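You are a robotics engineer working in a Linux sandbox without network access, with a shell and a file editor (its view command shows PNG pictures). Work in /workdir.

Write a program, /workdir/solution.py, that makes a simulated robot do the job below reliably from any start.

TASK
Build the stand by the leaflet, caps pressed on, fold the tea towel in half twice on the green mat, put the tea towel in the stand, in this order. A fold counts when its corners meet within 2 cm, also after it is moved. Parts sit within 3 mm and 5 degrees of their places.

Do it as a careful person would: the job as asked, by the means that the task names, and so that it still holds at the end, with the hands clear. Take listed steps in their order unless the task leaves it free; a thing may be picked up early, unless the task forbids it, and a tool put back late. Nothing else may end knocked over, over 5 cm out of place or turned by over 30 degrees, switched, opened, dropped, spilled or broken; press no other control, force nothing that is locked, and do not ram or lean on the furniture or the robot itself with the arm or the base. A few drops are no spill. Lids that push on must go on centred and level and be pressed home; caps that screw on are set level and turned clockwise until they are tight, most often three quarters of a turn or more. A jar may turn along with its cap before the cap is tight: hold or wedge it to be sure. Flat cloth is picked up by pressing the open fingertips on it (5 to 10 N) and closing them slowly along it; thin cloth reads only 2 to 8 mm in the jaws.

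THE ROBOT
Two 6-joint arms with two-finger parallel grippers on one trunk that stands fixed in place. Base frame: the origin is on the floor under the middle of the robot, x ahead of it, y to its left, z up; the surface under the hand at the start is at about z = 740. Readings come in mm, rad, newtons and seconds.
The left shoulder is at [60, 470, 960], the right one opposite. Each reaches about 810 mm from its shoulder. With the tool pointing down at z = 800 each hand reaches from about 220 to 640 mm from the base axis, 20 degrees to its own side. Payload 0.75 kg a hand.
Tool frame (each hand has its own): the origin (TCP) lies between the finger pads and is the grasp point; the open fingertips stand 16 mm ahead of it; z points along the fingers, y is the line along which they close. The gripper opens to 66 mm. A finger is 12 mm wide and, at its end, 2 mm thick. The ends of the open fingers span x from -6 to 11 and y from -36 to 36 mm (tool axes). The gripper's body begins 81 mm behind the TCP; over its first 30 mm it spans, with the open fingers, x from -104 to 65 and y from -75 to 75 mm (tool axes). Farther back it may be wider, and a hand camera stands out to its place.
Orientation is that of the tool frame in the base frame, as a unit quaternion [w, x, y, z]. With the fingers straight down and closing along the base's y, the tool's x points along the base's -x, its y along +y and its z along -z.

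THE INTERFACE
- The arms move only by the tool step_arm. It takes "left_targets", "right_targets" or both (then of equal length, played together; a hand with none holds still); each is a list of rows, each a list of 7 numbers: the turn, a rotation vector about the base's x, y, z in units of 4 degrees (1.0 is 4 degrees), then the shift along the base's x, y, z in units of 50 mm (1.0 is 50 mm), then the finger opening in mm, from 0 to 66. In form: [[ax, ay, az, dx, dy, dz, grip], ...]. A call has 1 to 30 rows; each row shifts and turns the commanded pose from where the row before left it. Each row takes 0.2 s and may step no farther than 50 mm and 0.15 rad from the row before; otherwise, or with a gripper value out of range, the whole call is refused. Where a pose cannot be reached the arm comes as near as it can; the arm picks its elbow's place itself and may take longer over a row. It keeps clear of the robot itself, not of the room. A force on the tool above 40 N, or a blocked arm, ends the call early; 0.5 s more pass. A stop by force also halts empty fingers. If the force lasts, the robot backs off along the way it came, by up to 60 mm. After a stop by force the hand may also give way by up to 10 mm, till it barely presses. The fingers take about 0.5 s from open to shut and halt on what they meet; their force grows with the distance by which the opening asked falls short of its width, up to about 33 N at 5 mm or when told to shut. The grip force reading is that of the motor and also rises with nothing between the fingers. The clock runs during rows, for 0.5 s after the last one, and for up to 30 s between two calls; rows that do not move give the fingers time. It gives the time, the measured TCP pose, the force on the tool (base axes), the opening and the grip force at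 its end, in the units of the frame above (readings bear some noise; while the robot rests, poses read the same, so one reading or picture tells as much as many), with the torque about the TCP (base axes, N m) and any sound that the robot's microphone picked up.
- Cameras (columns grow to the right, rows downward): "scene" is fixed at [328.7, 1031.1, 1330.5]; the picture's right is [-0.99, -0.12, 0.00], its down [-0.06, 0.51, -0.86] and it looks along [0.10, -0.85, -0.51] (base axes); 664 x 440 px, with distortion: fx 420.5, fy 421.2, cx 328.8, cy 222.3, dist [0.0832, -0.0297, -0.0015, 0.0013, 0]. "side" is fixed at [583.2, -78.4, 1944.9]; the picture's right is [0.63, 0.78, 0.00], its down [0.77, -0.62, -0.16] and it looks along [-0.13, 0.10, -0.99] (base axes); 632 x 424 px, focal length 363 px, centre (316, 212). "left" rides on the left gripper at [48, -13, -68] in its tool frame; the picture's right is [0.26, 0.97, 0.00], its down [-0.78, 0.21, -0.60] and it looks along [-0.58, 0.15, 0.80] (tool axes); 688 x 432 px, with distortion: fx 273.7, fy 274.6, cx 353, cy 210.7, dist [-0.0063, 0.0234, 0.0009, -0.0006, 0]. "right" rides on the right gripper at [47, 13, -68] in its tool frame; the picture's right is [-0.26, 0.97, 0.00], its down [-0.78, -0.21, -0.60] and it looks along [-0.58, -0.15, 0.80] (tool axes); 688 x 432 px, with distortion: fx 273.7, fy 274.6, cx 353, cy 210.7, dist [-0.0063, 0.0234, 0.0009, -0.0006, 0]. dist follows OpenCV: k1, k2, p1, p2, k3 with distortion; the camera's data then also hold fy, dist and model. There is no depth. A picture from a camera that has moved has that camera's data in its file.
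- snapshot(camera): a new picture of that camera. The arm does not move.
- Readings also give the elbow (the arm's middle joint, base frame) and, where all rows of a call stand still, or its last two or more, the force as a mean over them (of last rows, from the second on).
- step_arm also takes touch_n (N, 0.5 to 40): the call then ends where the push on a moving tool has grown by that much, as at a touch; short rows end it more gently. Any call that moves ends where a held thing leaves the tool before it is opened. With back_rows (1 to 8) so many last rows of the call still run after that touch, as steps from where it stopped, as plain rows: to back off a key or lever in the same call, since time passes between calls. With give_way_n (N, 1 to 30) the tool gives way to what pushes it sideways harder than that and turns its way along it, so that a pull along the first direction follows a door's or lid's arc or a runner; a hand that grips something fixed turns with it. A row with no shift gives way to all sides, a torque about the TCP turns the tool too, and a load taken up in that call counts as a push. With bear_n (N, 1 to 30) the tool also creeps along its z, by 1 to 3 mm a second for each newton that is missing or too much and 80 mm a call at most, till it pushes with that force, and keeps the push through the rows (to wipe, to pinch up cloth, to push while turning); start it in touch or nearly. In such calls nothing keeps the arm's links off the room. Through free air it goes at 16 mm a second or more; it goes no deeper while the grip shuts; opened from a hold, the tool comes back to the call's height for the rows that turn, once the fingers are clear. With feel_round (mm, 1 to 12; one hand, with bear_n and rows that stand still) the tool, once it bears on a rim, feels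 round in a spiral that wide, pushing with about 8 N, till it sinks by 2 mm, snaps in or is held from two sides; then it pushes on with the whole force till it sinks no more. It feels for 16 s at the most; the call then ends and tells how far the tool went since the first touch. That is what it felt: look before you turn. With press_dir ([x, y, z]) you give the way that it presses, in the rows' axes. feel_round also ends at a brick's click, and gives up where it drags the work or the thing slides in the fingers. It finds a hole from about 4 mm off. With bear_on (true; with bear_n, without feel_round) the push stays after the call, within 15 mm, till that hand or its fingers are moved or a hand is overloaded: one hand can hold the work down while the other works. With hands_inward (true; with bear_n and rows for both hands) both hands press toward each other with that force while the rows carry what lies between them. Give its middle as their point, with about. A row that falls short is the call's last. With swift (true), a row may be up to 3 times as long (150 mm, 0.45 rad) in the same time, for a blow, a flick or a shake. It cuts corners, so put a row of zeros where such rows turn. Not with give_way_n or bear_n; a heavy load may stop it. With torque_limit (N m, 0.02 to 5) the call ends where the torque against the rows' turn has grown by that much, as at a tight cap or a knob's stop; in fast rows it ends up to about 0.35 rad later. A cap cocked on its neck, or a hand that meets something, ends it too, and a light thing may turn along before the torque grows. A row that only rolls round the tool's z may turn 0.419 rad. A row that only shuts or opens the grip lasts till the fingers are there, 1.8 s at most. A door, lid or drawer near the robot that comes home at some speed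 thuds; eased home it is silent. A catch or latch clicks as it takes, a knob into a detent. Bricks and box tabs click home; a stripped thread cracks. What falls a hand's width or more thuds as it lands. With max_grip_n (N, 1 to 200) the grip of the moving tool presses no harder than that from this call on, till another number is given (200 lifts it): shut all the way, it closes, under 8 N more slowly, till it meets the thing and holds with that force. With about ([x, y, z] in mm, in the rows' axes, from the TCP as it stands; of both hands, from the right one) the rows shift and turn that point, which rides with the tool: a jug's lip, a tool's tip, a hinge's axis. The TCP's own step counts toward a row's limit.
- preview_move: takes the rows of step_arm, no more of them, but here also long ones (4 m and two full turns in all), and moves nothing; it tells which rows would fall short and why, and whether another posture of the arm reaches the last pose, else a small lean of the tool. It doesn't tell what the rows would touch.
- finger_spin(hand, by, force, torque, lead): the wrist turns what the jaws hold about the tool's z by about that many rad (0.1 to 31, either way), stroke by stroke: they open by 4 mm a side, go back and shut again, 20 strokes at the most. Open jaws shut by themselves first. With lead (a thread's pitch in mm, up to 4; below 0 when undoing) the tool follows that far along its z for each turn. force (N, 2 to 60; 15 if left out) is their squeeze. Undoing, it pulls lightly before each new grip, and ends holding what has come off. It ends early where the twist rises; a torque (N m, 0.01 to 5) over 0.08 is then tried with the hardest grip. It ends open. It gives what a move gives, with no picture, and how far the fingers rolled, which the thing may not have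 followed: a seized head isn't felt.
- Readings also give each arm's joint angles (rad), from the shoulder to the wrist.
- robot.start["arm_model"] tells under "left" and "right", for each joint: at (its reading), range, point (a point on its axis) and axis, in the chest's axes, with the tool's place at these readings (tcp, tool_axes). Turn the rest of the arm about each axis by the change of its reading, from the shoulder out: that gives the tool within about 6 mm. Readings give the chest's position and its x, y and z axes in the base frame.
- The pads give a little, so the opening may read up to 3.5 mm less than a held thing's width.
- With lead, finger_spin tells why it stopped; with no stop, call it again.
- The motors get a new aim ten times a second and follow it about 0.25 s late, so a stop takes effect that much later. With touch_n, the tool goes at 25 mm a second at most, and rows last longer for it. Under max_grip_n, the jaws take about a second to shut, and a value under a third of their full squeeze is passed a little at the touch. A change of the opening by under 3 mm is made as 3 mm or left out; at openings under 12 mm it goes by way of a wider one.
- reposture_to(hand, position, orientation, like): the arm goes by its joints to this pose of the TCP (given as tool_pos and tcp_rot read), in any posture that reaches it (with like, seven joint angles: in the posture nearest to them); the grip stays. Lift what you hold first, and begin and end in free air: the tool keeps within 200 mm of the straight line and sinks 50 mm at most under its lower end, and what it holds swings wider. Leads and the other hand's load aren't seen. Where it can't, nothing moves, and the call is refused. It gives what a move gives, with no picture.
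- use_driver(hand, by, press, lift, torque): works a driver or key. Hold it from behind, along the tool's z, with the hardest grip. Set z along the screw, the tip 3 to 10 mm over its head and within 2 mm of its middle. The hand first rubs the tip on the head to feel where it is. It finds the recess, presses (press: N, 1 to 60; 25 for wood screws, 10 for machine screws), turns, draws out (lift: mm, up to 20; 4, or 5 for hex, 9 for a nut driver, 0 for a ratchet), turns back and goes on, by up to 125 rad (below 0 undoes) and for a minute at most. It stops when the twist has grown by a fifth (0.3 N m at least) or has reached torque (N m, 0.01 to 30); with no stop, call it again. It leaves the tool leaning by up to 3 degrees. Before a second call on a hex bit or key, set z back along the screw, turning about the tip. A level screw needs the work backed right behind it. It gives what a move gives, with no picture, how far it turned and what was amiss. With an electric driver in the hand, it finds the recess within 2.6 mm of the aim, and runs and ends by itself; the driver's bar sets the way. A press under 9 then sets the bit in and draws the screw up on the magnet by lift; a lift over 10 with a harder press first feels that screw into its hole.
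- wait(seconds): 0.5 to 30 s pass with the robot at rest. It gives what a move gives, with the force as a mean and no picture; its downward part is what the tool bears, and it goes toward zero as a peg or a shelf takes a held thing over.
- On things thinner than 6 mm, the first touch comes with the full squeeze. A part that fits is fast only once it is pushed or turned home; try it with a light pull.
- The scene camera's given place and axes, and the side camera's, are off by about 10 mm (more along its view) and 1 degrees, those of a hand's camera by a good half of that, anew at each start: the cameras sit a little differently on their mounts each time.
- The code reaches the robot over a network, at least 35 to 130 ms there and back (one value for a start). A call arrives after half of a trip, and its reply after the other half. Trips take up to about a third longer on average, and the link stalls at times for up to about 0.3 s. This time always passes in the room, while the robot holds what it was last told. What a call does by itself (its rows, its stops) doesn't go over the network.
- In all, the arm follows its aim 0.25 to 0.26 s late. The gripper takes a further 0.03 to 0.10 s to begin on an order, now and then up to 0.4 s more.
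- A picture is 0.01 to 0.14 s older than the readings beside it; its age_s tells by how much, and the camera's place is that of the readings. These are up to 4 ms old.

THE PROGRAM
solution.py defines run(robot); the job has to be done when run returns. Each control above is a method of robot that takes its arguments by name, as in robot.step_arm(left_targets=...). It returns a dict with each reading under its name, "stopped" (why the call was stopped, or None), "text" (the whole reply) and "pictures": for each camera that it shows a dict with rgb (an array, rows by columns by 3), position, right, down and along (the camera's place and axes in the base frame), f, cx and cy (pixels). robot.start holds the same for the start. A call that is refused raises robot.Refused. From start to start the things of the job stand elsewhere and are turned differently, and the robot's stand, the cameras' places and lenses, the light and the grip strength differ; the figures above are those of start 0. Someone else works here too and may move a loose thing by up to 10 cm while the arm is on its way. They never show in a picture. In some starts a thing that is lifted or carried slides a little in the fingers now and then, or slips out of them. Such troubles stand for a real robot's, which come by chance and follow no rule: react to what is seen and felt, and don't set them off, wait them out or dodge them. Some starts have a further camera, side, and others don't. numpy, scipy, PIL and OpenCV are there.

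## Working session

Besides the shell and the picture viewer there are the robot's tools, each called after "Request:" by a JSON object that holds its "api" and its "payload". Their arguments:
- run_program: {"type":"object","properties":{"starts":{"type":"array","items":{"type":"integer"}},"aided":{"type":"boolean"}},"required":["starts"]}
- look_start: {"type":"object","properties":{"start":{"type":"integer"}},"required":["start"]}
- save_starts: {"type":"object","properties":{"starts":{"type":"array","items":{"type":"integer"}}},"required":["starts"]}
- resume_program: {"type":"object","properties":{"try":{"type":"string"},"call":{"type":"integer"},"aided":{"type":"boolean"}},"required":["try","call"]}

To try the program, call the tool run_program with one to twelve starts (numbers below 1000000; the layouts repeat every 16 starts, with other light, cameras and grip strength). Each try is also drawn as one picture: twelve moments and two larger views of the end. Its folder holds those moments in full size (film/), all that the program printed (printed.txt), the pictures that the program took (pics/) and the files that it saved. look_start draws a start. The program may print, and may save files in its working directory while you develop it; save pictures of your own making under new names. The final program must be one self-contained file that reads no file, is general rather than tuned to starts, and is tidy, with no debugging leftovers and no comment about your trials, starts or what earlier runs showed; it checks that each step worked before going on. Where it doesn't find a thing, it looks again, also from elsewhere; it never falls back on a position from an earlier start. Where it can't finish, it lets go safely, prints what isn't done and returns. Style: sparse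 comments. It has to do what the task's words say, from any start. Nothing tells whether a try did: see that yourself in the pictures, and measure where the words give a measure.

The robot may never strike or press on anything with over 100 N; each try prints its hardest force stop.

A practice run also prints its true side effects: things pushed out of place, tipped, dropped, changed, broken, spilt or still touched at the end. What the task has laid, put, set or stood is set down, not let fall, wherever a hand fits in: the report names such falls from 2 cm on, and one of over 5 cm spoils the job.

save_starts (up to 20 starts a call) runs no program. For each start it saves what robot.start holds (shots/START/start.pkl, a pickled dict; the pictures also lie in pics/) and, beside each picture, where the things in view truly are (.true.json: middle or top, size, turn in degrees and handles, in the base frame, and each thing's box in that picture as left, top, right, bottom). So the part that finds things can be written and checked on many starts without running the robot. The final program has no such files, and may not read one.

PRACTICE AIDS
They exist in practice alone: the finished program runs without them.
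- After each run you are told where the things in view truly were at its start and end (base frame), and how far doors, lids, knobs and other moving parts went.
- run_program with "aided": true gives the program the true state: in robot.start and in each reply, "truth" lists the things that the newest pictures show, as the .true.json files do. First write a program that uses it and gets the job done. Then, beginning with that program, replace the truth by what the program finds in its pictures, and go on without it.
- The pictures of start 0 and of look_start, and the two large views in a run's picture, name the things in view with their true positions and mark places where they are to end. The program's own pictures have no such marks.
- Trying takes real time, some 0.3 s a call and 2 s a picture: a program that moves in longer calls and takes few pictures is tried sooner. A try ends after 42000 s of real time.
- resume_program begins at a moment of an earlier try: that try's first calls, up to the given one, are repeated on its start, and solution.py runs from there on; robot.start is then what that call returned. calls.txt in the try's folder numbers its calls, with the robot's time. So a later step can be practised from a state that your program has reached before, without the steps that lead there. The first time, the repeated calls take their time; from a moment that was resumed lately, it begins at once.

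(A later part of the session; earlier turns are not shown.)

Request:
{"api": "run_program", "payload": {"starts": [390,391,392,393,394,395,396,397,398,399,416,417]}}

```text
start 390: the program ran to its end; ended at 1633 s after 954 calls; force stops 0; side effects: none; picture: runs/171_start390/film.png
truly, at the start (base frame, mm): stand middle [431.0, -323.0, 779.0], turned -76.0 degrees; long slat middle [296.0, 456.0, 754.0], turned -89.0 degrees; long slat middle [339.0, 457.0, 754.0], turned -89.0 degrees; long slat middle [382.0, 378.0, 754.0], turned 90.0 degrees; long slat middle [424.0, 458.0, 754.0], turned -89.0 degrees; short slat middle [467.0, 499.0, 754.0], turned -89.0 degrees; short slat middle [513.0, 545.0, 754.0], turned 90.0 degrees; short slat middle [552.0, 500.0, 754.0], turned -89.0 degrees; short slat middle [674.0, 524.0, 745.0], turned 80.0 degrees; price board middle [431.0, -323.0, 778.0], turned -76.0 degrees; dowel cap middle [503.0, 283.0, 751.0], turned 13.0 degrees; dowel cap middle [606.0, 349.0, 758.0], turned -93.0 degrees; tea towel middle [361.0, 25.0, 740.0], its own corners [[247.0, 251.0, 741.0], [213.0, -147.0, 708.0], [467.0, -194.0, 741.0], [520.0, 204.0, 741.0]], 100% lying open; green mat top [435.0, 30.0, 740.0], turned -90.0 degrees; stand top [431.0, -323.0, 752.0], turned -76.0 degrees; stand leaflet middle [740.0, 9.0, 873.0], turned -83.0 degrees
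truly, at the end (base frame, mm): stand middle [422.0, -325.0, 779.0], turned -75.0 degrees; long slat middle [448.0, -422.0, 757.0], turned -165.0 degrees; long slat middle [398.0, -228.0, 757.0], turned -165.0 degrees; long slat middle [447.0, -421.0, 779.0], turned 15.0 degrees; long slat middle [398.0, -227.0, 779.0], turned -165.0 degrees; short slat middle [548.0, -292.0, 768.0], turned -75.0 degrees; short slat middle [297.0, -357.0, 768.0], turned 105.0 degrees; short slat middle [549.0, -292.0, 790.0], turned -75.0 degrees; short slat middle [295.0, -357.0, 790.0], turned -75.0 degrees; price board middle [548.0, -293.0, 822.0], turned -75.0 degrees; dowel cap middle [321.0, -455.0, 806.0], turned 26.0 degrees; dowel cap middle [271.0, -261.0, 806.0], turned -151.0 degrees; tea towel middle [431.0, -331.0, 758.0], its own corners [[322.0, -297.0, 753.0], [326.0, -298.0, 763.0], [319.0, -295.0, 758.0], [324.0, -297.0, 755.0]], 27% lying open; green mat top [435.0, 30.0, 740.0], turned -90.0 degrees; stand top [422.0, -325.0, 752.0], turned -75.0 degrees; slat board middle [446.0, 459.0, 744.0], turned -89.0 degrees

start 391: the program ran to its end; ended at 2216 s after 1299 calls; force stops 0; side effects: none; picture: runs/171_start391/film.png
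truly, at the start (base frame, mm): stand middle [449.0, -460.0, 779.0], turned -70.0 degrees; long slat middle [282.0, 308.0, 754.0], turned -89.0 degrees; long slat middle [325.0, 309.0, 754.0], turned -89.0 degrees; long slat middle [368.0, 309.0, 754.0], turned -89.0 degrees; long slat middle [411.0, 310.0, 754.0], turned -89.0 degrees; short slat middle [453.0, 350.0, 754.0], turned -89.0 degrees; short slat middle [496.0, 351.0, 754.0], turned -89.0 degrees; short slat middle [539.0, 351.0, 754.0], turned -89.0 degrees; short slat middle [745.0, 324.0, 745.0], turned -96.0 degrees; price board middle [449.0, -460.0, 778.0], turned -70.0 degrees; dowel cap middle [508.0, 181.0, 758.0], turned -2.0 degrees; dowel cap middle [688.0, 157.0, 749.0], turned 123.0 degrees; tea towel middle [411.0, -118.0, 741.0], its own corners [[320.0, 117.0, 741.0], [229.0, -273.0, 741.0], [496.0, -346.0, 741.0], [588.0, 44.0, 741.0]], 100% lying open; green mat top [435.0, -120.0, 740.0], turned -90.0 degrees; stand top [449.0, -460.0, 752.0], turned -70.0 degrees; slat board middle [432.0, 310.0, 744.0], turned -89.0 degrees
truly, at the end (base frame, mm): stand middle [427.0, -463.0, 779.0], turned -67.0 degrees; long slat middle [467.0, -555.0, 757.0], turned -157.0 degrees; long slat middle [388.0, -371.0, 757.0], turned -157.0 degrees; long slat middle [466.0, -556.0, 779.0], turned -157.0 degrees; long slat middle [388.0, -370.0, 779.0], turned -157.0 degrees; short slat middle [546.0, -412.0, 768.0], turned 113.0 degrees; short slat middle [308.0, -514.0, 768.0], turned 113.0 degrees; short slat middle [546.0, -412.0, 790.0], turned 113.0 degrees; short slat middle [306.0, -514.0, 790.0], turned 113.0 degrees; price board middle [547.0, -413.0, 822.0], turned -67.0 degrees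; dowel cap middle [346.0, -606.0, 806.0], turned -104.0 degrees; dowel cap middle [268.0, -423.0, 806.0], turned 48.0 degrees; tea towel middle [449.0, -463.0, 758.0], its own corners [[337.0, -443.0, 753.0], [339.0, -439.0, 764.0], [336.0, -438.0, 757.0], [346.0, -436.0, 755.0]], 26% lying open; green mat top [435.0, -120.0, 740.0], turned -90.0 degrees; stand top [427.0, -463.0, 752.0], turned -67.0 degrees; slat board middle [432.0, 310.0, 744.0], turned -89.0 degrees

start 392: the program ran to its end; ended at 2060 s after 1179 calls; force stops 1, the hardest at 40 N; side effects: none; picture: runs/171_start392/film.png
truly, at the start (base frame, mm): stand middle [429.0, -386.0, 779.0], turned -69.0 degrees; long slat middle [285.0, 395.0, 754.0], turned -90.0 degrees; long slat middle [328.0, 395.0, 754.0], turned -90.0 degrees; long slat middle [731.0, 381.0, 745.0], turned 57.0 degrees; long slat middle [413.0, 395.0, 754.0], turned -90.0 degrees; short slat middle [456.0, 435.0, 754.0], turned -90.0 degrees; short slat middle [500.0, 463.0, 754.0], turned -95.0 degrees; short slat middle [542.0, 435.0, 754.0], turned -90.0 degrees; short slat middle [584.0, 435.0, 754.0], turned -90.0 degrees; price board middle [429.0, -386.0, 778.0], turned -69.0 degrees; dowel cap middle [480.0, 270.0, 758.0], turned -90.0 degrees; dowel cap middle [523.0, 274.0, 758.0], turned 10.0 degrees; tea towel middle [408.0, -51.0, 741.0], its own corners [[208.0, 103.0, 737.0], [332.0, -278.0, 741.0], [599.0, -202.0, 741.0], [474.0, 179.0, 741.0]], 100% lying open; green mat top [435.0, -20.0, 740.0], turned -90.0 degrees; stand top [429.0, -386.0, 752.0], turned -69.0 degrees
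truly, at the end (base frame, mm): stand middle [426.0, -387.0, 779.0], turned -69.0 degrees; long slat middle [391.0, -292.0, 757.0], turned -159.0 degrees; long slat middle [462.0, -480.0, 757.0], turned -159.0 degrees; long slat middle [390.0, -292.0, 779.0], turned -159.0 degrees; long slat middle [461.0, -479.0, 779.0], turned -159.0 degrees; short slat middle [548.0, -340.0, 768.0], turned -69.0 degrees; short slat middle [305.0, -432.0, 768.0], turned -69.0 degrees; short slat middle [548.0, -341.0, 790.0], turned -69.0 degrees; short slat middle [303.0, -433.0, 790.0], turned -69.0 degrees; price board middle [547.0, -341.0, 822.0], turned -69.0 degrees; dowel cap middle [340.0, -526.0, 806.0], turned 170.0 degrees; dowel cap middle [269.0, -339.0, 806.0], turned -51.0 degrees; tea towel middle [432.0, -389.0, 758.0], its own corners [[321.0, -361.0, 753.0], [327.0, -361.0, 764.0], [321.0, -361.0, 757.0], [320.0, -365.0, 754.0]], 27% lying open; green mat top [435.0, -20.0, 740.0], turned -90.0 degrees; stand top [426.0, -387.0, 752.0], turned -69.0 degrees; slat board middle [435.0, 395.0, 744.0], turned -90.0 degrees

start 393: the program ran to its end; ended at 2366 s after 1392 calls; force stops 0; side effects: none; picture: runs/171_start393/film.png
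truly, at the start (base frame, mm): stand middle [501.0, -383.0, 779.0], turned -77.0 degrees; long slat middle [338.0, 394.0, 754.0], turned -93.0 degrees; long slat middle [381.0, 392.0, 754.0], turned -93.0 degrees; long slat middle [423.0, 390.0, 754.0], turned -93.0 degrees; long slat middle [466.0, 388.0, 754.0], turned -93.0 degrees; short slat middle [511.0, 426.0, 754.0], turned -93.0 degrees; short slat middle [754.0, 363.0, 745.0], turned 103.0 degrees; short slat middle [596.0, 421.0, 754.0], turned -93.0 degrees; short slat middle [639.0, 419.0, 754.0], turned -93.0 degrees; price board middle [501.0, -383.0, 778.0], turned -77.0 degrees; dowel cap middle [548.0, 357.0, 758.0], turned 177.0 degrees; dowel cap middle [642.0, 241.0, 758.0], turned -170.0 degrees; tea towel middle [525.0, -4.0, 741.0], its own corners [[364.0, 190.0, 741.0], [401.0, -208.0, 741.0], [677.0, -194.0, 741.0], [640.0, 206.0, 741.0]], 100% lying open; green mat top [485.0, -20.0, 740.0], turned -90.0 degrees; stand top [501.0, -383.0, 752.0], turned -77.0 degrees; slat board middle [488.0, 387.0, 744.0], turned -93.0 degrees
truly, at the end (base frame, mm): stand middle [481.0, -381.0, 779.0], turned -74.0 degrees; long slat middle [508.0, -478.0, 757.0], turned -164.0 degrees; long slat middle [454.0, -284.0, 757.0], turned -164.0 degrees; long slat middle [507.0, -478.0, 779.0], turned -164.0 degrees; long slat middle [454.0, -284.0, 779.0], turned -164.0 degrees; short slat middle [606.0, -345.0, 768.0], turned -74.0 degrees; short slat middle [355.0, -416.0, 790.0], turned 106.0 degrees; short slat middle [355.0, -416.0, 768.0], turned -74.0 degrees; short slat middle [606.0, -345.0, 790.0], turned -74.0 degrees; price board middle [605.0, -346.0, 822.0], turned -74.0 degrees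; dowel cap middle [328.0, -320.0, 806.0], turned 114.0 degrees; dowel cap middle [382.0, -513.0, 806.0], turned 98.0 degrees; tea towel middle [518.0, -386.0, 759.0], its own corners [[410.0, -362.0, 753.0], [424.0, -352.0, 758.0], [409.0, -363.0, 757.0], [413.0, -364.0, 755.0]], 23% lying open; green mat top [485.0, -20.0, 740.0], turned -90.0 degrees; stand top [481.0, -381.0, 752.0], turned -74.0 degrees; slat board middle [488.0, 387.0, 744.0], turned -93.0 degrees
Stopped at tidying it there: the layers of the towel do not lie on each other. Not done: tidying it there.

start 394: the program ran to its end; ended at 2069 s after 1166 calls; force stops 1, the hardest at 43 N; side effects: none; picture: runs/171_start394/film.png
truly, at the start (base frame, mm): stand middle [441.0, -409.0, 779.0], turned -89.0 degrees; long slat middle [285.0, 395.0, 754.0], turned -90.0 degrees; long slat middle [328.0, 395.0, 754.0], turned -90.0 degrees; long slat middle [371.0, 395.0, 754.0], turned -90.0 degrees; long slat middle [413.0, 395.0, 754.0], turned -90.0 degrees; short slat middle [456.0, 435.0, 754.0], turned -90.0 degrees; short slat middle [499.0, 435.0, 754.0], turned -90.0 degrees; short slat middle [630.0, 238.0, 753.0], turned -7.0 degrees; short slat middle [728.0, 476.0, 745.0], turned -80.0 degrees; price board middle [441.0, -409.0, 778.0], turned -89.0 degrees; dowel cap middle [480.0, 270.0, 758.0], turned -90.0 degrees; dowel cap middle [655.0, 333.0, 749.0], turned 128.0 degrees; tea towel middle [415.0, -22.0, 741.0], its own corners [[251.0, 170.0, 741.0], [294.0, -228.0, 741.0], [570.0, -210.0, 741.0], [528.0, 189.0, 741.0]], 100% lying open; green mat top [435.0, -20.0, 740.0], turned -90.0 degrees; stand top [441.0, -409.0, 752.0], turned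 -89.0 degrees; slat board middle [435.0, 395.0, 744.0], turned -90.0 degrees
truly, at the end (base frame, mm): stand middle [433.0, -408.0, 779.0], turned -87.0 degrees; long slat middle [439.0, -508.0, 757.0], turned -177.0 degrees; long slat middle [428.0, -308.0, 757.0], turned -177.0 degrees; long slat middle [439.0, -508.0, 779.0], turned -177.0 degrees; long slat middle [428.0, -308.0, 779.0], turned -177.0 degrees; short slat middle [562.0, -402.0, 768.0], turned -87.0 degrees; short slat middle [304.0, -415.0, 768.0], turned -87.0 degrees; short slat middle [563.0, -402.0, 790.0], turned -87.0 degrees; short slat middle [302.0, -415.0, 790.0], turned -87.0 degrees; price board middle [563.0, -402.0, 822.0], turned -87.0 degrees; dowel cap middle [308.0, -515.0, 806.0], turned 173.0 degrees; dowel cap middle [298.0, -315.0, 806.0], turned 58.0 degrees; tea towel middle [441.0, -415.0, 758.0], its own corners [[342.0, -349.0, 753.0], [351.0, -358.0, 764.0], [343.0, -356.0, 758.0], [343.0, -354.0, 754.0]], 26% lying open; green mat top [435.0, -20.0, 740.0], turned -90.0 degrees; stand top [433.0, -408.0, 752.0], turned -87.0 degrees; slat board middle [435.0, 395.0, 744.0], turned -90.0 degrees

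start 395: the program ran to its end; ended at 1932 s after 1155 calls; force stops 0; side effects: none; picture: runs/171_start395/film.png
truly, at the start (base frame, mm): stand middle [446.0, -311.0, 779.0], turned -92.0 degrees; long slat middle [307.0, 431.0, 754.0], turned -80.0 degrees; long slat middle [349.0, 439.0, 754.0], turned -80.0 degrees; long slat middle [391.0, 447.0, 754.0], turned -80.0 degrees; long slat middle [433.0, 454.0, 754.0], turned -80.0 degrees; short slat middle [468.0, 502.0, 754.0], turned -80.0 degrees; short slat middle [510.0, 509.0, 754.0], turned -80.0 degrees; short slat middle [552.0, 517.0, 754.0], turned -80.0 degrees; short slat middle [639.0, 469.0, 751.0], turned -72.0 degrees; price board middle [446.0, -311.0, 778.0], turned -92.0 degrees; dowel cap middle [578.0, 361.0, 758.0], turned 63.0 degrees; dowel cap middle [614.0, 301.0, 749.0], turned -111.0 degrees; tea towel middle [456.0, 2.0, 741.0], its own corners [[274.0, 176.0, 741.0], [357.0, -210.0, 762.0], [628.0, -169.0, 741.0], [547.0, 223.0, 741.0]], 100% lying open; green mat top [435.0, 30.0, 740.0], turned -90.0 degrees; stand top [446.0, -311.0, 752.0], turned -92.0 degrees
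truly, at the end (base frame, mm): stand middle [436.0, -309.0, 779.0], turned -90.0 degrees; long slat middle [436.0, -408.0, 757.0], turned -180.0 degrees; long slat middle [436.0, -208.0, 757.0], turned -180.0 degrees; long slat middle [436.0, -409.0, 779.0], turned -180.0 degrees; long slat middle [436.0, -208.0, 779.0], turned -180.0 degrees; short slat middle [565.0, -309.0, 768.0], turned -90.0 degrees; short slat middle [305.0, -308.0, 768.0], turned -90.0 degrees; short slat middle [566.0, -308.0, 790.0], turned -90.0 degrees; short slat middle [305.0, -309.0, 790.0], turned -90.0 degrees; price board middle [566.0, -308.0, 822.0], turned -90.0 degrees; dowel cap middle [306.0, -209.0, 806.0], turned 8.0 degrees; dowel cap middle [306.0, -409.0, 806.0], turned 164.0 degrees; tea towel middle [446.0, -313.0, 758.0], its own corners [[348.0, -249.0, 753.0], [358.0, -252.0, 764.0], [351.0, -248.0, 757.0], [353.0, -248.0, 755.0]], 25% lying open; green mat top [435.0, 30.0, 740.0], turned -90.0 degrees; stand top [436.0, -309.0, 752.0], turned -90.0 degrees; slat board middle [455.0, 458.0, 744.0], turned -80.0 degrees

start 396: the program ran to its end; ended at 1770 s after 980 calls; force stops 0; side effects: none; picture: runs/171_start396/film.png
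truly, at the start (base frame, mm): stand middle [481.0, -457.0, 779.0], turned -79.0 degrees; long slat middle [315.0, 302.0, 745.0], turned 96.0 degrees; long slat middle [391.0, 348.0, 754.0], turned -82.0 degrees; long slat middle [434.0, 354.0, 754.0], turned -82.0 degrees; long slat middle [476.0, 360.0, 754.0], turned -82.0 degrees; short slat middle [513.0, 406.0, 754.0], turned -82.0 degrees; short slat middle [555.0, 412.0, 754.0], turned -82.0 degrees; short slat middle [597.0, 418.0, 754.0], turned -82.0 degrees; short slat middle [680.0, 393.0, 751.0], turned -69.0 degrees; price board middle [481.0, -457.0, 778.0], turned -79.0 degrees; dowel cap middle [575.0, 238.0, 758.0], turned -51.0 degrees; dowel cap middle [651.0, 239.0, 758.0], turned 46.0 degrees; tea towel middle [481.0, -37.0, 741.0], its own corners [[408.0, 201.0, 757.0], [288.0, -178.0, 741.0], [550.0, -270.0, 741.0], [668.0, 111.0, 741.0]], 100% lying open; green mat top [485.0, -70.0, 740.0], turned -90.0 degrees; stand top [481.0, -457.0, 752.0], turned -79.0 degrees; slat board middle [497.0, 363.0, 744.0], turned -82.0 degrees
truly, at the end (base frame, mm): stand middle [470.0, -457.0, 779.0], turned -79.0 degrees; long slat middle [490.0, -554.0, 757.0], turned 12.0 degrees; long slat middle [451.0, -358.0, 757.0], turned -169.0 degrees; long slat middle [490.0, -554.0, 779.0], turned -169.0 degrees; long slat middle [451.0, -358.0, 779.0], turned -169.0 degrees; short slat middle [597.0, -430.0, 768.0], turned -79.0 degrees; short slat middle [343.0, -483.0, 768.0], turned -79.0 degrees; short slat middle [598.0, -431.0, 790.0], turned -79.0 degrees; short slat middle [342.0, -482.0, 790.0], turned 101.0 degrees; price board middle [598.0, -431.0, 822.0], turned -78.0 degrees; dowel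 cap middle [362.0, -581.0, 806.0], turned -154.0 degrees; dowel cap middle [323.0, -385.0, 806.0], turned -22.0 degrees; tea towel middle [479.0, -462.0, 757.0], its own corners [[371.0, -417.0, 753.0], [377.0, -420.0, 766.0], [373.0, -421.0, 757.0], [377.0, -417.0, 755.0]], 27% lying open; green mat top [485.0, -70.0, 740.0], turned -90.0 degrees; stand top [470.0, -457.0, 752.0], turned -79.0 degrees; slat board middle [497.0, 363.0, 744.0], turned -82.0 degrees

start 397: the program ran to its end; ended at 1926 s after 1101 calls; force stops 0; side effects: none; picture: runs/171_start397/film.png
truly, at the start (base frame, mm): stand middle [410.0, -343.0, 779.0], turned -89.0 degrees; long slat middle [281.0, 477.0, 754.0], turned -93.0 degrees; long slat middle [324.0, 475.0, 754.0], turned -93.0 degrees; long slat middle [366.0, 473.0, 754.0], turned -93.0 degrees; long slat middle [409.0, 470.0, 754.0], turned -93.0 degrees; short slat middle [745.0, 437.0, 745.0], turned 68.0 degrees; short slat middle [497.0, 506.0, 754.0], turned -93.0 degrees; short slat middle [539.0, 504.0, 754.0], turned -93.0 degrees; short slat middle [582.0, 502.0, 754.0], turned -93.0 degrees; price board middle [410.0, -343.0, 778.0], turned -89.0 degrees; dowel cap middle [452.0, 323.0, 758.0], turned -36.0 degrees; dowel cap middle [568.0, 325.0, 758.0], turned 119.0 degrees; tea towel middle [412.0, -15.0, 741.0], its own corners [[233.0, 163.0, 741.0], [309.0, -231.0, 742.0], [582.0, -189.0, 741.0], [507.0, 205.0, 741.0]], 100% lying open; green mat top [435.0, 30.0, 740.0], turned -90.0 degrees; stand top [410.0, -343.0, 752.0], turned -89.0 degrees; slat board middle [431.0, 469.0, 744.0], turned -93.0 degrees
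truly, at the end (base frame, mm): stand middle [399.0, -342.0, 779.0], turned -88.0 degrees; long slat middle [403.0, -442.0, 757.0], turned -178.0 degrees; long slat middle [396.0, -242.0, 757.0], turned -178.0 degrees; long slat middle [403.0, -441.0, 779.0], turned -178.0 degrees; long slat middle [396.0, -242.0, 779.0], turned -178.0 degrees; short slat middle [268.0, -346.0, 790.0], turned -88.0 degrees; short slat middle [528.0, -337.0, 768.0], turned -88.0 degrees; short slat middle [270.0, -346.0, 768.0], turned -88.0 degrees; short slat middle [529.0, -337.0, 790.0], turned -88.0 degrees; price board middle [529.0, -337.0, 822.0], turned -88.0 degrees; dowel cap middle [273.0, -446.0, 806.0], turned -122.0 degrees; dowel cap middle [266.0, -246.0, 806.0], turned 66.0 degrees; tea towel middle [412.0, -345.0, 757.0], its own corners [[311.0, -286.0, 753.0], [316.0, -288.0, 763.0], [312.0, -288.0, 758.0], [318.0, -291.0, 755.0]], 26% lying open; green mat top [435.0, 30.0, 740.0], turned -90.0 degrees; stand top [399.0, -342.0, 752.0], turned -88.0 degrees; slat board middle [431.0, 469.0, 744.0], turned -93.0 degrees

start 398: the program ran to its end; ended at 2060 s after 1215 calls; force stops 0; side effects: none; picture: runs/171_start398/film.png
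truly, at the start (base frame, mm): stand middle [426.0, -362.0, 779.0], turned -79.0 degrees; long slat middle [308.0, 405.0, 755.0], turned -89.0 degrees; long slat middle [351.0, 406.0, 754.0], turned -90.0 degrees; long slat middle [394.0, 351.0, 754.0], turned -89.0 degrees; long slat middle [436.0, 406.0, 754.0], turned -90.0 degrees; short slat middle [479.0, 447.0, 754.0], turned -90.0 degrees; short slat middle [522.0, 447.0, 754.0], turned -90.0 degrees; short slat middle [564.0, 447.0, 754.0], turned -90.0 degrees; short slat middle [603.0, 493.0, 754.0], turned -91.0 degrees; price board middle [426.0, -362.0, 778.0], turned -79.0 degrees; dowel cap middle [503.0, 300.0, 758.0], turned 128.0 degrees; dowel cap middle [581.0, 302.0, 758.0], turned -156.0 degrees; tea towel middle [418.0, 38.0, 741.0], its own corners [[313.0, 266.0, 750.0], [246.0, -128.0, 741.0], [517.0, -184.0, 741.0], [583.0, 211.0, 741.0]], 100% lying open; green mat top [435.0, -20.0, 740.0], turned -90.0 degrees; stand top [426.0, -362.0, 752.0], turned -79.0 degrees; slat board middle [458.0, 406.0, 744.0], turned -90.0 degrees
truly, at the end (base frame, mm): stand middle [415.0, -361.0, 779.0], turned -78.0 degrees; long slat middle [437.0, -459.0, 757.0], turned -168.0 degrees; long slat middle [394.0, -263.0, 757.0], turned -168.0 degrees; long slat middle [437.0, -458.0, 779.0], turned -168.0 degrees; long slat middle [394.0, -262.0, 779.0], turned -168.0 degrees; short slat middle [542.0, -334.0, 768.0], turned -78.0 degrees; short slat middle [288.0, -389.0, 768.0], turned -78.0 degrees; short slat middle [542.0, -333.0, 790.0], turned -78.0 degrees; short slat middle [287.0, -389.0, 790.0], turned -78.0 degrees; price board middle [542.0, -334.0, 822.0], turned -78.0 degrees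; dowel cap middle [309.0, -486.0, 806.0], turned 29.0 degrees; dowel cap middle [266.0, -291.0, 806.0], turned 145.0 degrees; tea towel middle [423.0, -364.0, 757.0], its own corners [[314.0, -321.0, 753.0], [321.0, -324.0, 766.0], [317.0, -324.0, 757.0], [318.0, -323.0, 755.0]], 26% lying open; green mat top [435.0, -20.0, 740.0], turned -90.0 degrees; stand top [415.0, -361.0, 752.0], turned -78.0 degrees; slat board middle [458.0, 406.0, 744.0], turned -90.0 degrees

start 399: the program ran to its end; ended at 1994 s after 1141 calls; force stops 0; side effects: none; picture: runs/171_start399/film.png
truly, at the start (base frame, mm): stand middle [499.0, -368.0, 779.0], turned -113.0 degrees; long slat middle [344.0, 441.0, 754.0], turned -88.0 degrees; long slat middle [387.0, 443.0, 754.0], turned -88.0 degrees; long slat middle [429.0, 444.0, 754.0], turned -88.0 degrees; long slat middle [472.0, 445.0, 754.0], turned -88.0 degrees; short slat middle [514.0, 486.0, 754.0], turned -88.0 degrees; short slat middle [557.0, 487.0, 754.0], turned -88.0 degrees; short slat middle [604.0, 345.0, 754.0], turned -86.0 degrees; short slat middle [642.0, 490.0, 754.0], turned -88.0 degrees; price board middle [499.0, -368.0, 778.0], turned -113.0 degrees; dowel cap middle [540.0, 296.0, 758.0], turned -163.0 degrees; dowel cap middle [734.0, 379.0, 749.0], turned -129.0 degrees; tea towel middle [481.0, -11.0, 741.0], its own corners [[366.0, 214.0, 741.0], [316.0, -185.0, 741.0], [590.0, -229.0, 741.0], [640.0, 169.0, 741.0]], 100% lying open; green mat top [485.0, 30.0, 740.0], turned -90.0 degrees; stand top [499.0, -368.0, 752.0], turned -113.0 degrees; slat board middle [494.0, 446.0, 744.0], turned -88.0 degrees
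truly, at the end (base frame, mm): stand middle [495.0, -368.0, 779.0], turned -113.0 degrees; long slat middle [458.0, -460.0, 757.0], turned 157.0 degrees; long slat middle [534.0, -276.0, 757.0], turned 158.0 degrees; long slat middle [458.0, -460.0, 779.0], turned 157.0 degrees; long slat middle [534.0, -275.0, 779.0], turned 157.0 degrees; short slat middle [616.0, -418.0, 768.0], turned -113.0 degrees; short slat middle [375.0, -318.0, 768.0], turned -113.0 degrees; short slat middle [616.0, -418.0, 790.0], turned -113.0 degrees; short slat middle [374.0, -318.0, 790.0], turned -113.0 degrees; price board middle [615.0, -417.0, 822.0], turned -113.0 degrees; dowel cap middle [337.0, -411.0, 806.0], turned 126.0 degrees; dowel cap middle [413.0, -226.0, 806.0], turned 168.0 degrees; tea towel middle [499.0, -374.0, 759.0], its own corners [[433.0, -279.0, 753.0], [436.0, -283.0, 763.0], [435.0, -281.0, 757.0], [437.0, -281.0, 755.0]], 25% lying open; green mat top [485.0, 30.0, 740.0], turned -90.0 degrees; stand top [495.0, -368.0, 752.0], turned -113.0 degrees; slat board middle [494.0, 446.0, 744.0], turned -88.0 degrees

start 416: the program ran to its end; ended at 2023 s after 1168 calls; force stops 0; side effects: none; picture: runs/171_start416/film.png
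truly, at the start (base frame, mm): stand middle [499.0, -344.0, 779.0], turned -98.0 degrees; long slat middle [328.0, 432.0, 754.0], turned -87.0 degrees; long slat middle [371.0, 435.0, 754.0], turned -87.0 degrees; long slat middle [414.0, 437.0, 754.0], turned -87.0 degrees; long slat middle [457.0, 440.0, 754.0], turned -87.0 degrees; short slat middle [497.0, 482.0, 754.0], turned -87.0 degrees; short slat middle [540.0, 484.0, 754.0], turned -87.0 degrees; short slat middle [583.0, 486.0, 754.0], turned -87.0 degrees; short slat middle [628.0, 520.0, 754.0], turned 86.0 degrees; price board middle [499.0, -344.0, 778.0], turned -98.0 degrees; dowel cap middle [514.0, 295.0, 758.0], turned -160.0 degrees; dowel cap middle [628.0, 310.0, 758.0], turned -46.0 degrees; tea towel middle [433.0, 32.0, 741.0], its own corners [[327.0, 261.0, 741.0], [262.0, -134.0, 733.0], [532.0, -190.0, 741.0], [599.0, 205.0, 741.0]], 100% lying open; green mat top [485.0, 30.0, 740.0], turned -90.0 degrees; stand top [499.0, -344.0, 752.0], turned -98.0 degrees
truly, at the end (base frame, mm): stand middle [488.0, -343.0, 779.0], turned -98.0 degrees; long slat middle [474.0, -442.0, 757.0], turned 172.0 degrees; long slat middle [502.0, -244.0, 757.0], turned 172.0 degrees; long slat middle [474.0, -443.0, 779.0], turned 172.0 degrees; long slat middle [502.0, -243.0, 779.0], turned 172.0 degrees; short slat middle [617.0, -362.0, 768.0], turned -98.0 degrees; short slat middle [360.0, -324.0, 768.0], turned -98.0 degrees; short slat middle [617.0, -362.0, 790.0], turned -98.0 degrees; short slat middle [359.0, -325.0, 790.0], turned 82.0 degrees; price board middle [617.0, -362.0, 822.0], turned -98.0 degrees; dowel cap middle [345.0, -423.0, 806.0], turned 122.0 degrees; dowel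 cap middle [374.0, -225.0, 806.0], turned -100.0 degrees; tea towel middle [503.0, -345.0, 758.0], its own corners [[417.0, -271.0, 753.0], [422.0, -269.0, 765.0], [421.0, -266.0, 757.0], [420.0, -271.0, 755.0]], 27% lying open; green mat top [485.0, 30.0, 740.0], turned -90.0 degrees; stand top [488.0, -343.0, 752.0], turned -98.0 degrees; slat board middle [478.0, 441.0, 744.0], turned -87.0 degrees

start 417: the program ran to its end; ended at 1990 s after 1158 calls; force stops 0; side effects: none; picture: runs/171_start417/film.png
truly, at the start (base frame, mm): stand middle [416.0, -447.0, 779.0], turned -88.0 degrees; long slat middle [296.0, 313.0, 755.0], turned -88.0 degrees; long slat middle [339.0, 314.0, 755.0], turned -88.0 degrees; long slat middle [381.0, 316.0, 755.0], turned -88.0 degrees; long slat middle [424.0, 317.0, 755.0], turned -88.0 degrees; short slat middle [466.0, 358.0, 755.0], turned -88.0 degrees; short slat middle [746.0, 321.0, 745.0], turned 77.0 degrees; short slat middle [554.0, 219.0, 755.0], turned -89.0 degrees; short slat middle [638.0, 433.0, 745.0], turned -80.0 degrees; price board middle [416.0, -447.0, 778.0], turned -88.0 degrees; dowel cap middle [470.0, 206.0, 759.0], turned -132.0 degrees; dowel cap middle [596.0, 245.0, 759.0], turned -10.0 degrees; tea towel middle [420.0, -58.0, 741.0], its own corners [[224.0, 101.0, 741.0], [339.0, -283.0, 741.0], [607.0, -213.0, 741.0], [492.0, 171.0, 740.0]], 100% lying open; green mat top [435.0, -70.0, 740.0], turned -90.0 degrees; stand top [416.0, -447.0, 752.0], turned -88.0 degrees; slat board middle [446.0, 317.0, 745.0], turned -88.0 degrees
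truly, at the end (base frame, mm): stand middle [406.0, -446.0, 779.0], turned -87.0 degrees; long slat middle [413.0, -546.0, 757.0], turned -176.0 degrees; long slat middle [401.0, -346.0, 757.0], turned -176.0 degrees; long slat middle [413.0, -547.0, 779.0], turned -177.0 degrees; long slat middle [401.0, -346.0, 779.0], turned -176.0 degrees; short slat middle [536.0, -439.0, 768.0], turned -86.0 degrees; short slat middle [276.0, -454.0, 790.0], turned 93.0 degrees; short slat middle [277.0, -455.0, 768.0], turned -87.0 degrees; short slat middle [536.0, -439.0, 790.0], turned -87.0 degrees; price board middle [536.0, -438.0, 822.0], turned -87.0 degrees; dowel cap middle [282.0, -554.0, 806.0], turned 125.0 degrees; dowel cap middle [270.0, -354.0, 806.0], turned -74.0 degrees; tea towel middle [416.0, -451.0, 759.0], its own corners [[320.0, -392.0, 753.0], [319.0, -392.0, 764.0], [317.0, -392.0, 756.0], [324.0, -394.0, 755.0]], 25% lying open; green mat top [435.0, -70.0, 740.0], turned -90.0 degrees; stand top [406.0, -446.0, 752.0], turned -87.0 degrees; slat board middle [444.0, 316.0, 744.0], turned -89.0 degrees
```

```bash
cd /workdir; python3 dev/spread.py <<'E'
390 [[322.0, -297.0, 753.0], [326.0, -298.0, 763.0], [319.0, -295.0, 758.0], [324.0, -297.0, 755.0]]
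391 [[337.0, -443.0, 753.0], [339.0, -439.0, 764.0], [336.0, -438.0, 757.0], [346.0, -436.0, 755.0]]
392 [[321.0, -361.0, 753.0], [327.0, -361.0, 764.0], [321.0, -361.0, 757.0], [320.0, -365.0, 754.0]]
393 [[410.0, -362.0, 753.0], [424.0, -352.0, 758.0], [409.0, -363.0, 757.0], [413.0, -364.0, 755.0]]
394 [[342.0, -349.0, 753.0], [351.0, -358.0, 764.0], [343.0, -356.0, 758.0], [343.0, -354.0, 754.0]]
395 [[348.0, -249.0, 753.0], [358.0, -252.0, 764.0], [351.0, -248.0, 757.0], [353.0, -248.0, 755.0]]
396 [[371.0, -417.0, 753.0], [377.0, -420.0, 766.0], [373.0, -421.0, 757.0], [377.0, -417.0, 755.0]]
397 [[311.0, -286.0, 753.0], [316.0, -288.0, 763.0], [312.0, -288.0, 758.0], [318.0, -291.0, 755.0]]
398 [[314.0, -321.0, 753.0], [321.0, -324.0, 766.0], [317.0, -324.0, 757.0], [318.0, -323.0, 755.0]]
399 [[433.0, -279.0, 753.0], [436.0, -283.0, 763.0], [435.0, -281.0, 757.0], [437.0, -281.0, 755.0]]
416 [[417.0, -271.0, 753.0], [422.0, -269.0, 765.0], [421.0, -266.0, 757.0], [420.0, -271.0, 755.0]]
417 [[320.0, -392.0, 753.0], [319.0, -392.0, 764.0], [317.0, -392.0, 756.0], [324.0, -394.0, 755.0]]
E
grep snapshot runs/171_start393/calls.txt | tail -45 | cut -d' ' -f2 | tr '\n' ' '
```

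```text
390 3D 10.8 level 7.6 pair (np.int64(0), np.int64(1)) up 10.0
391 3D 11.9 level 11.4 pair (np.int64(0), np.int64(1)) up 11.0
392 3D 12.8 level 8.1 pair (np.int64(1), np.int64(3)) up 11.0
393 3D 18.6 level 18.6 pair (np.int64(1), np.int64(2)) up 5.0
394 3D 16.8 level 12.7 pair (np.int64(0), np.int64(1)) up 11.0
395 3D 15.2 level 10.4 pair (np.int64(0), np.int64(1)) up 11.0
396 3D 14.6 level 6.7 pair (np.int64(0), np.int64(1)) up 13.0
397 3D 11.4 level 8.6 pair (np.int64(0), np.int64(1)) up 10.0
398 3D 15.1 level 7.6 pair (np.int64(0), np.int64(1)) up 13.0
399 3D 11.2 level 5.0 pair (np.int64(0), np.int64(1)) up 10.0
416 3D 13.2 level 6.4 pair (np.int64(0), np.int64(1)) up 12.0
417 3D 11.0 level 7.3 pair (np.int64(0), np.int64(1)) up 11.0
1937.0 1964.7 1968.2 1971.8 1997.5 2001.1 2021.3 2025.7 2039.2 2042.8 2061.3 2064.9 2079.4 2083.8 2098.3 2101.9 2106.2 2116.2 2119.9 2133.9 2138.2 2142.5 2151.7 2155.4 2170.8 2174.4 2178.9 2188.3 2192.0 2196.4 2205.8 2209.5 2225.4 2229.0 2248.5 2252.8 2271.8 2275.4 2303.1 2306.7 2322.7 2326.3 2352.2 2355.9 2360.3 
```

View /workdir/runs/171_start393/film.png

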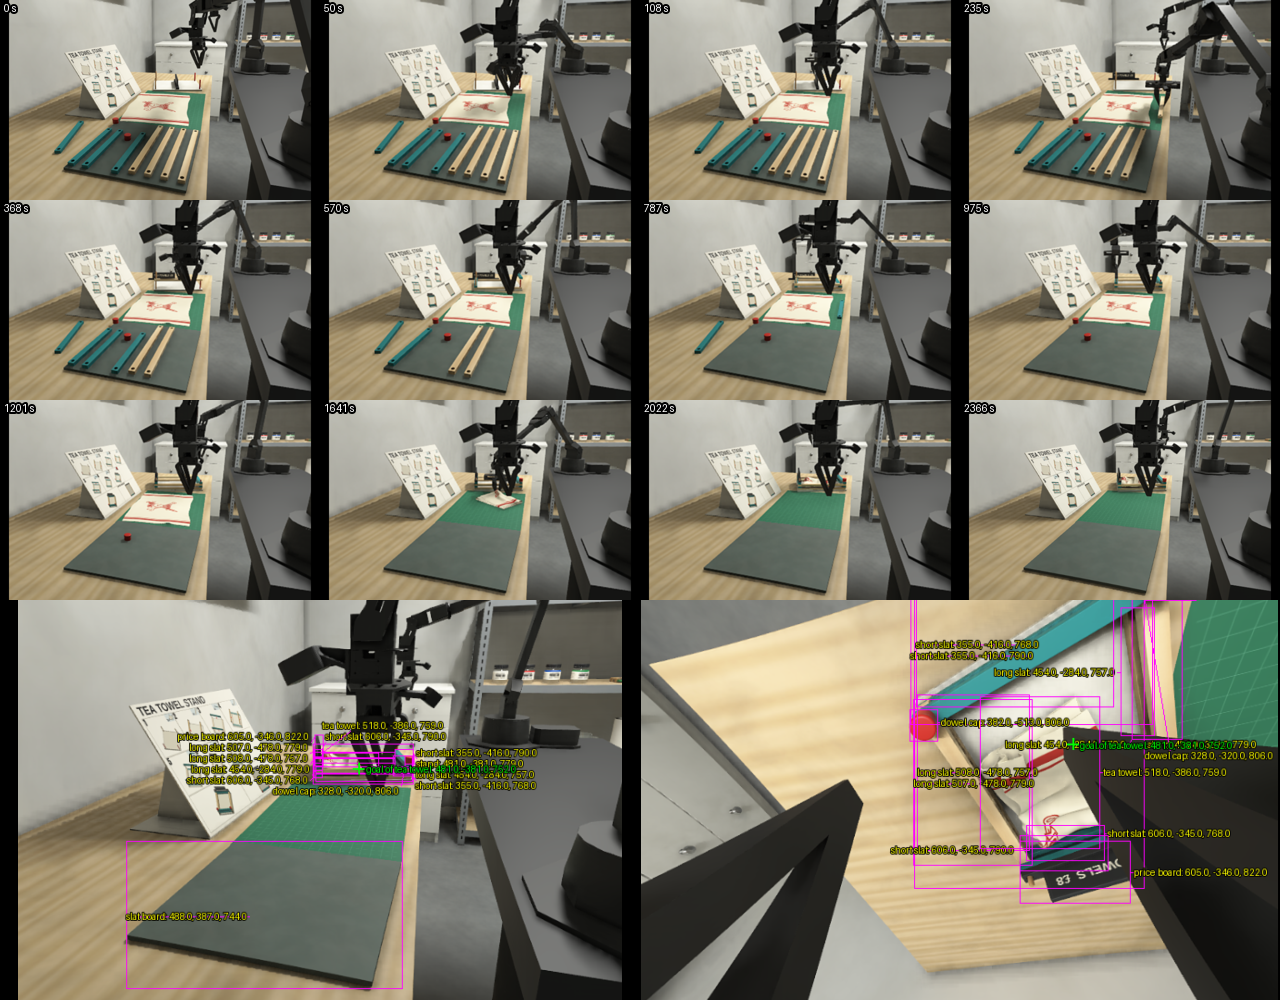

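```bash
cd /workdir/dev; python3 t159.py 171_start393 1665 2145 0.32; cp ../view/a.png ../view/b.png; python3 - <<'E'
from lib import *
ims=[];lab=[]
for d in sorted(glob.glob('/workdir/runs/171_*')):
    P=[p for p in sorted(glob.glob(d+'/pics/*.png'),key=lambda p:int(p.split('/')[-1].split('_')[0]))]
    import json
    far=[p for p in P[-12:] if json.load(open(p[:-4]+'.json'))['position'][2]>1020]
    ims.append(cv2.imread(far[-2])[:260,150:540,::-1]); lab.append(d[-3:])
grid(ims,cols=4,scale=1,labels=lab)
E
```

```text
269 269
44
```

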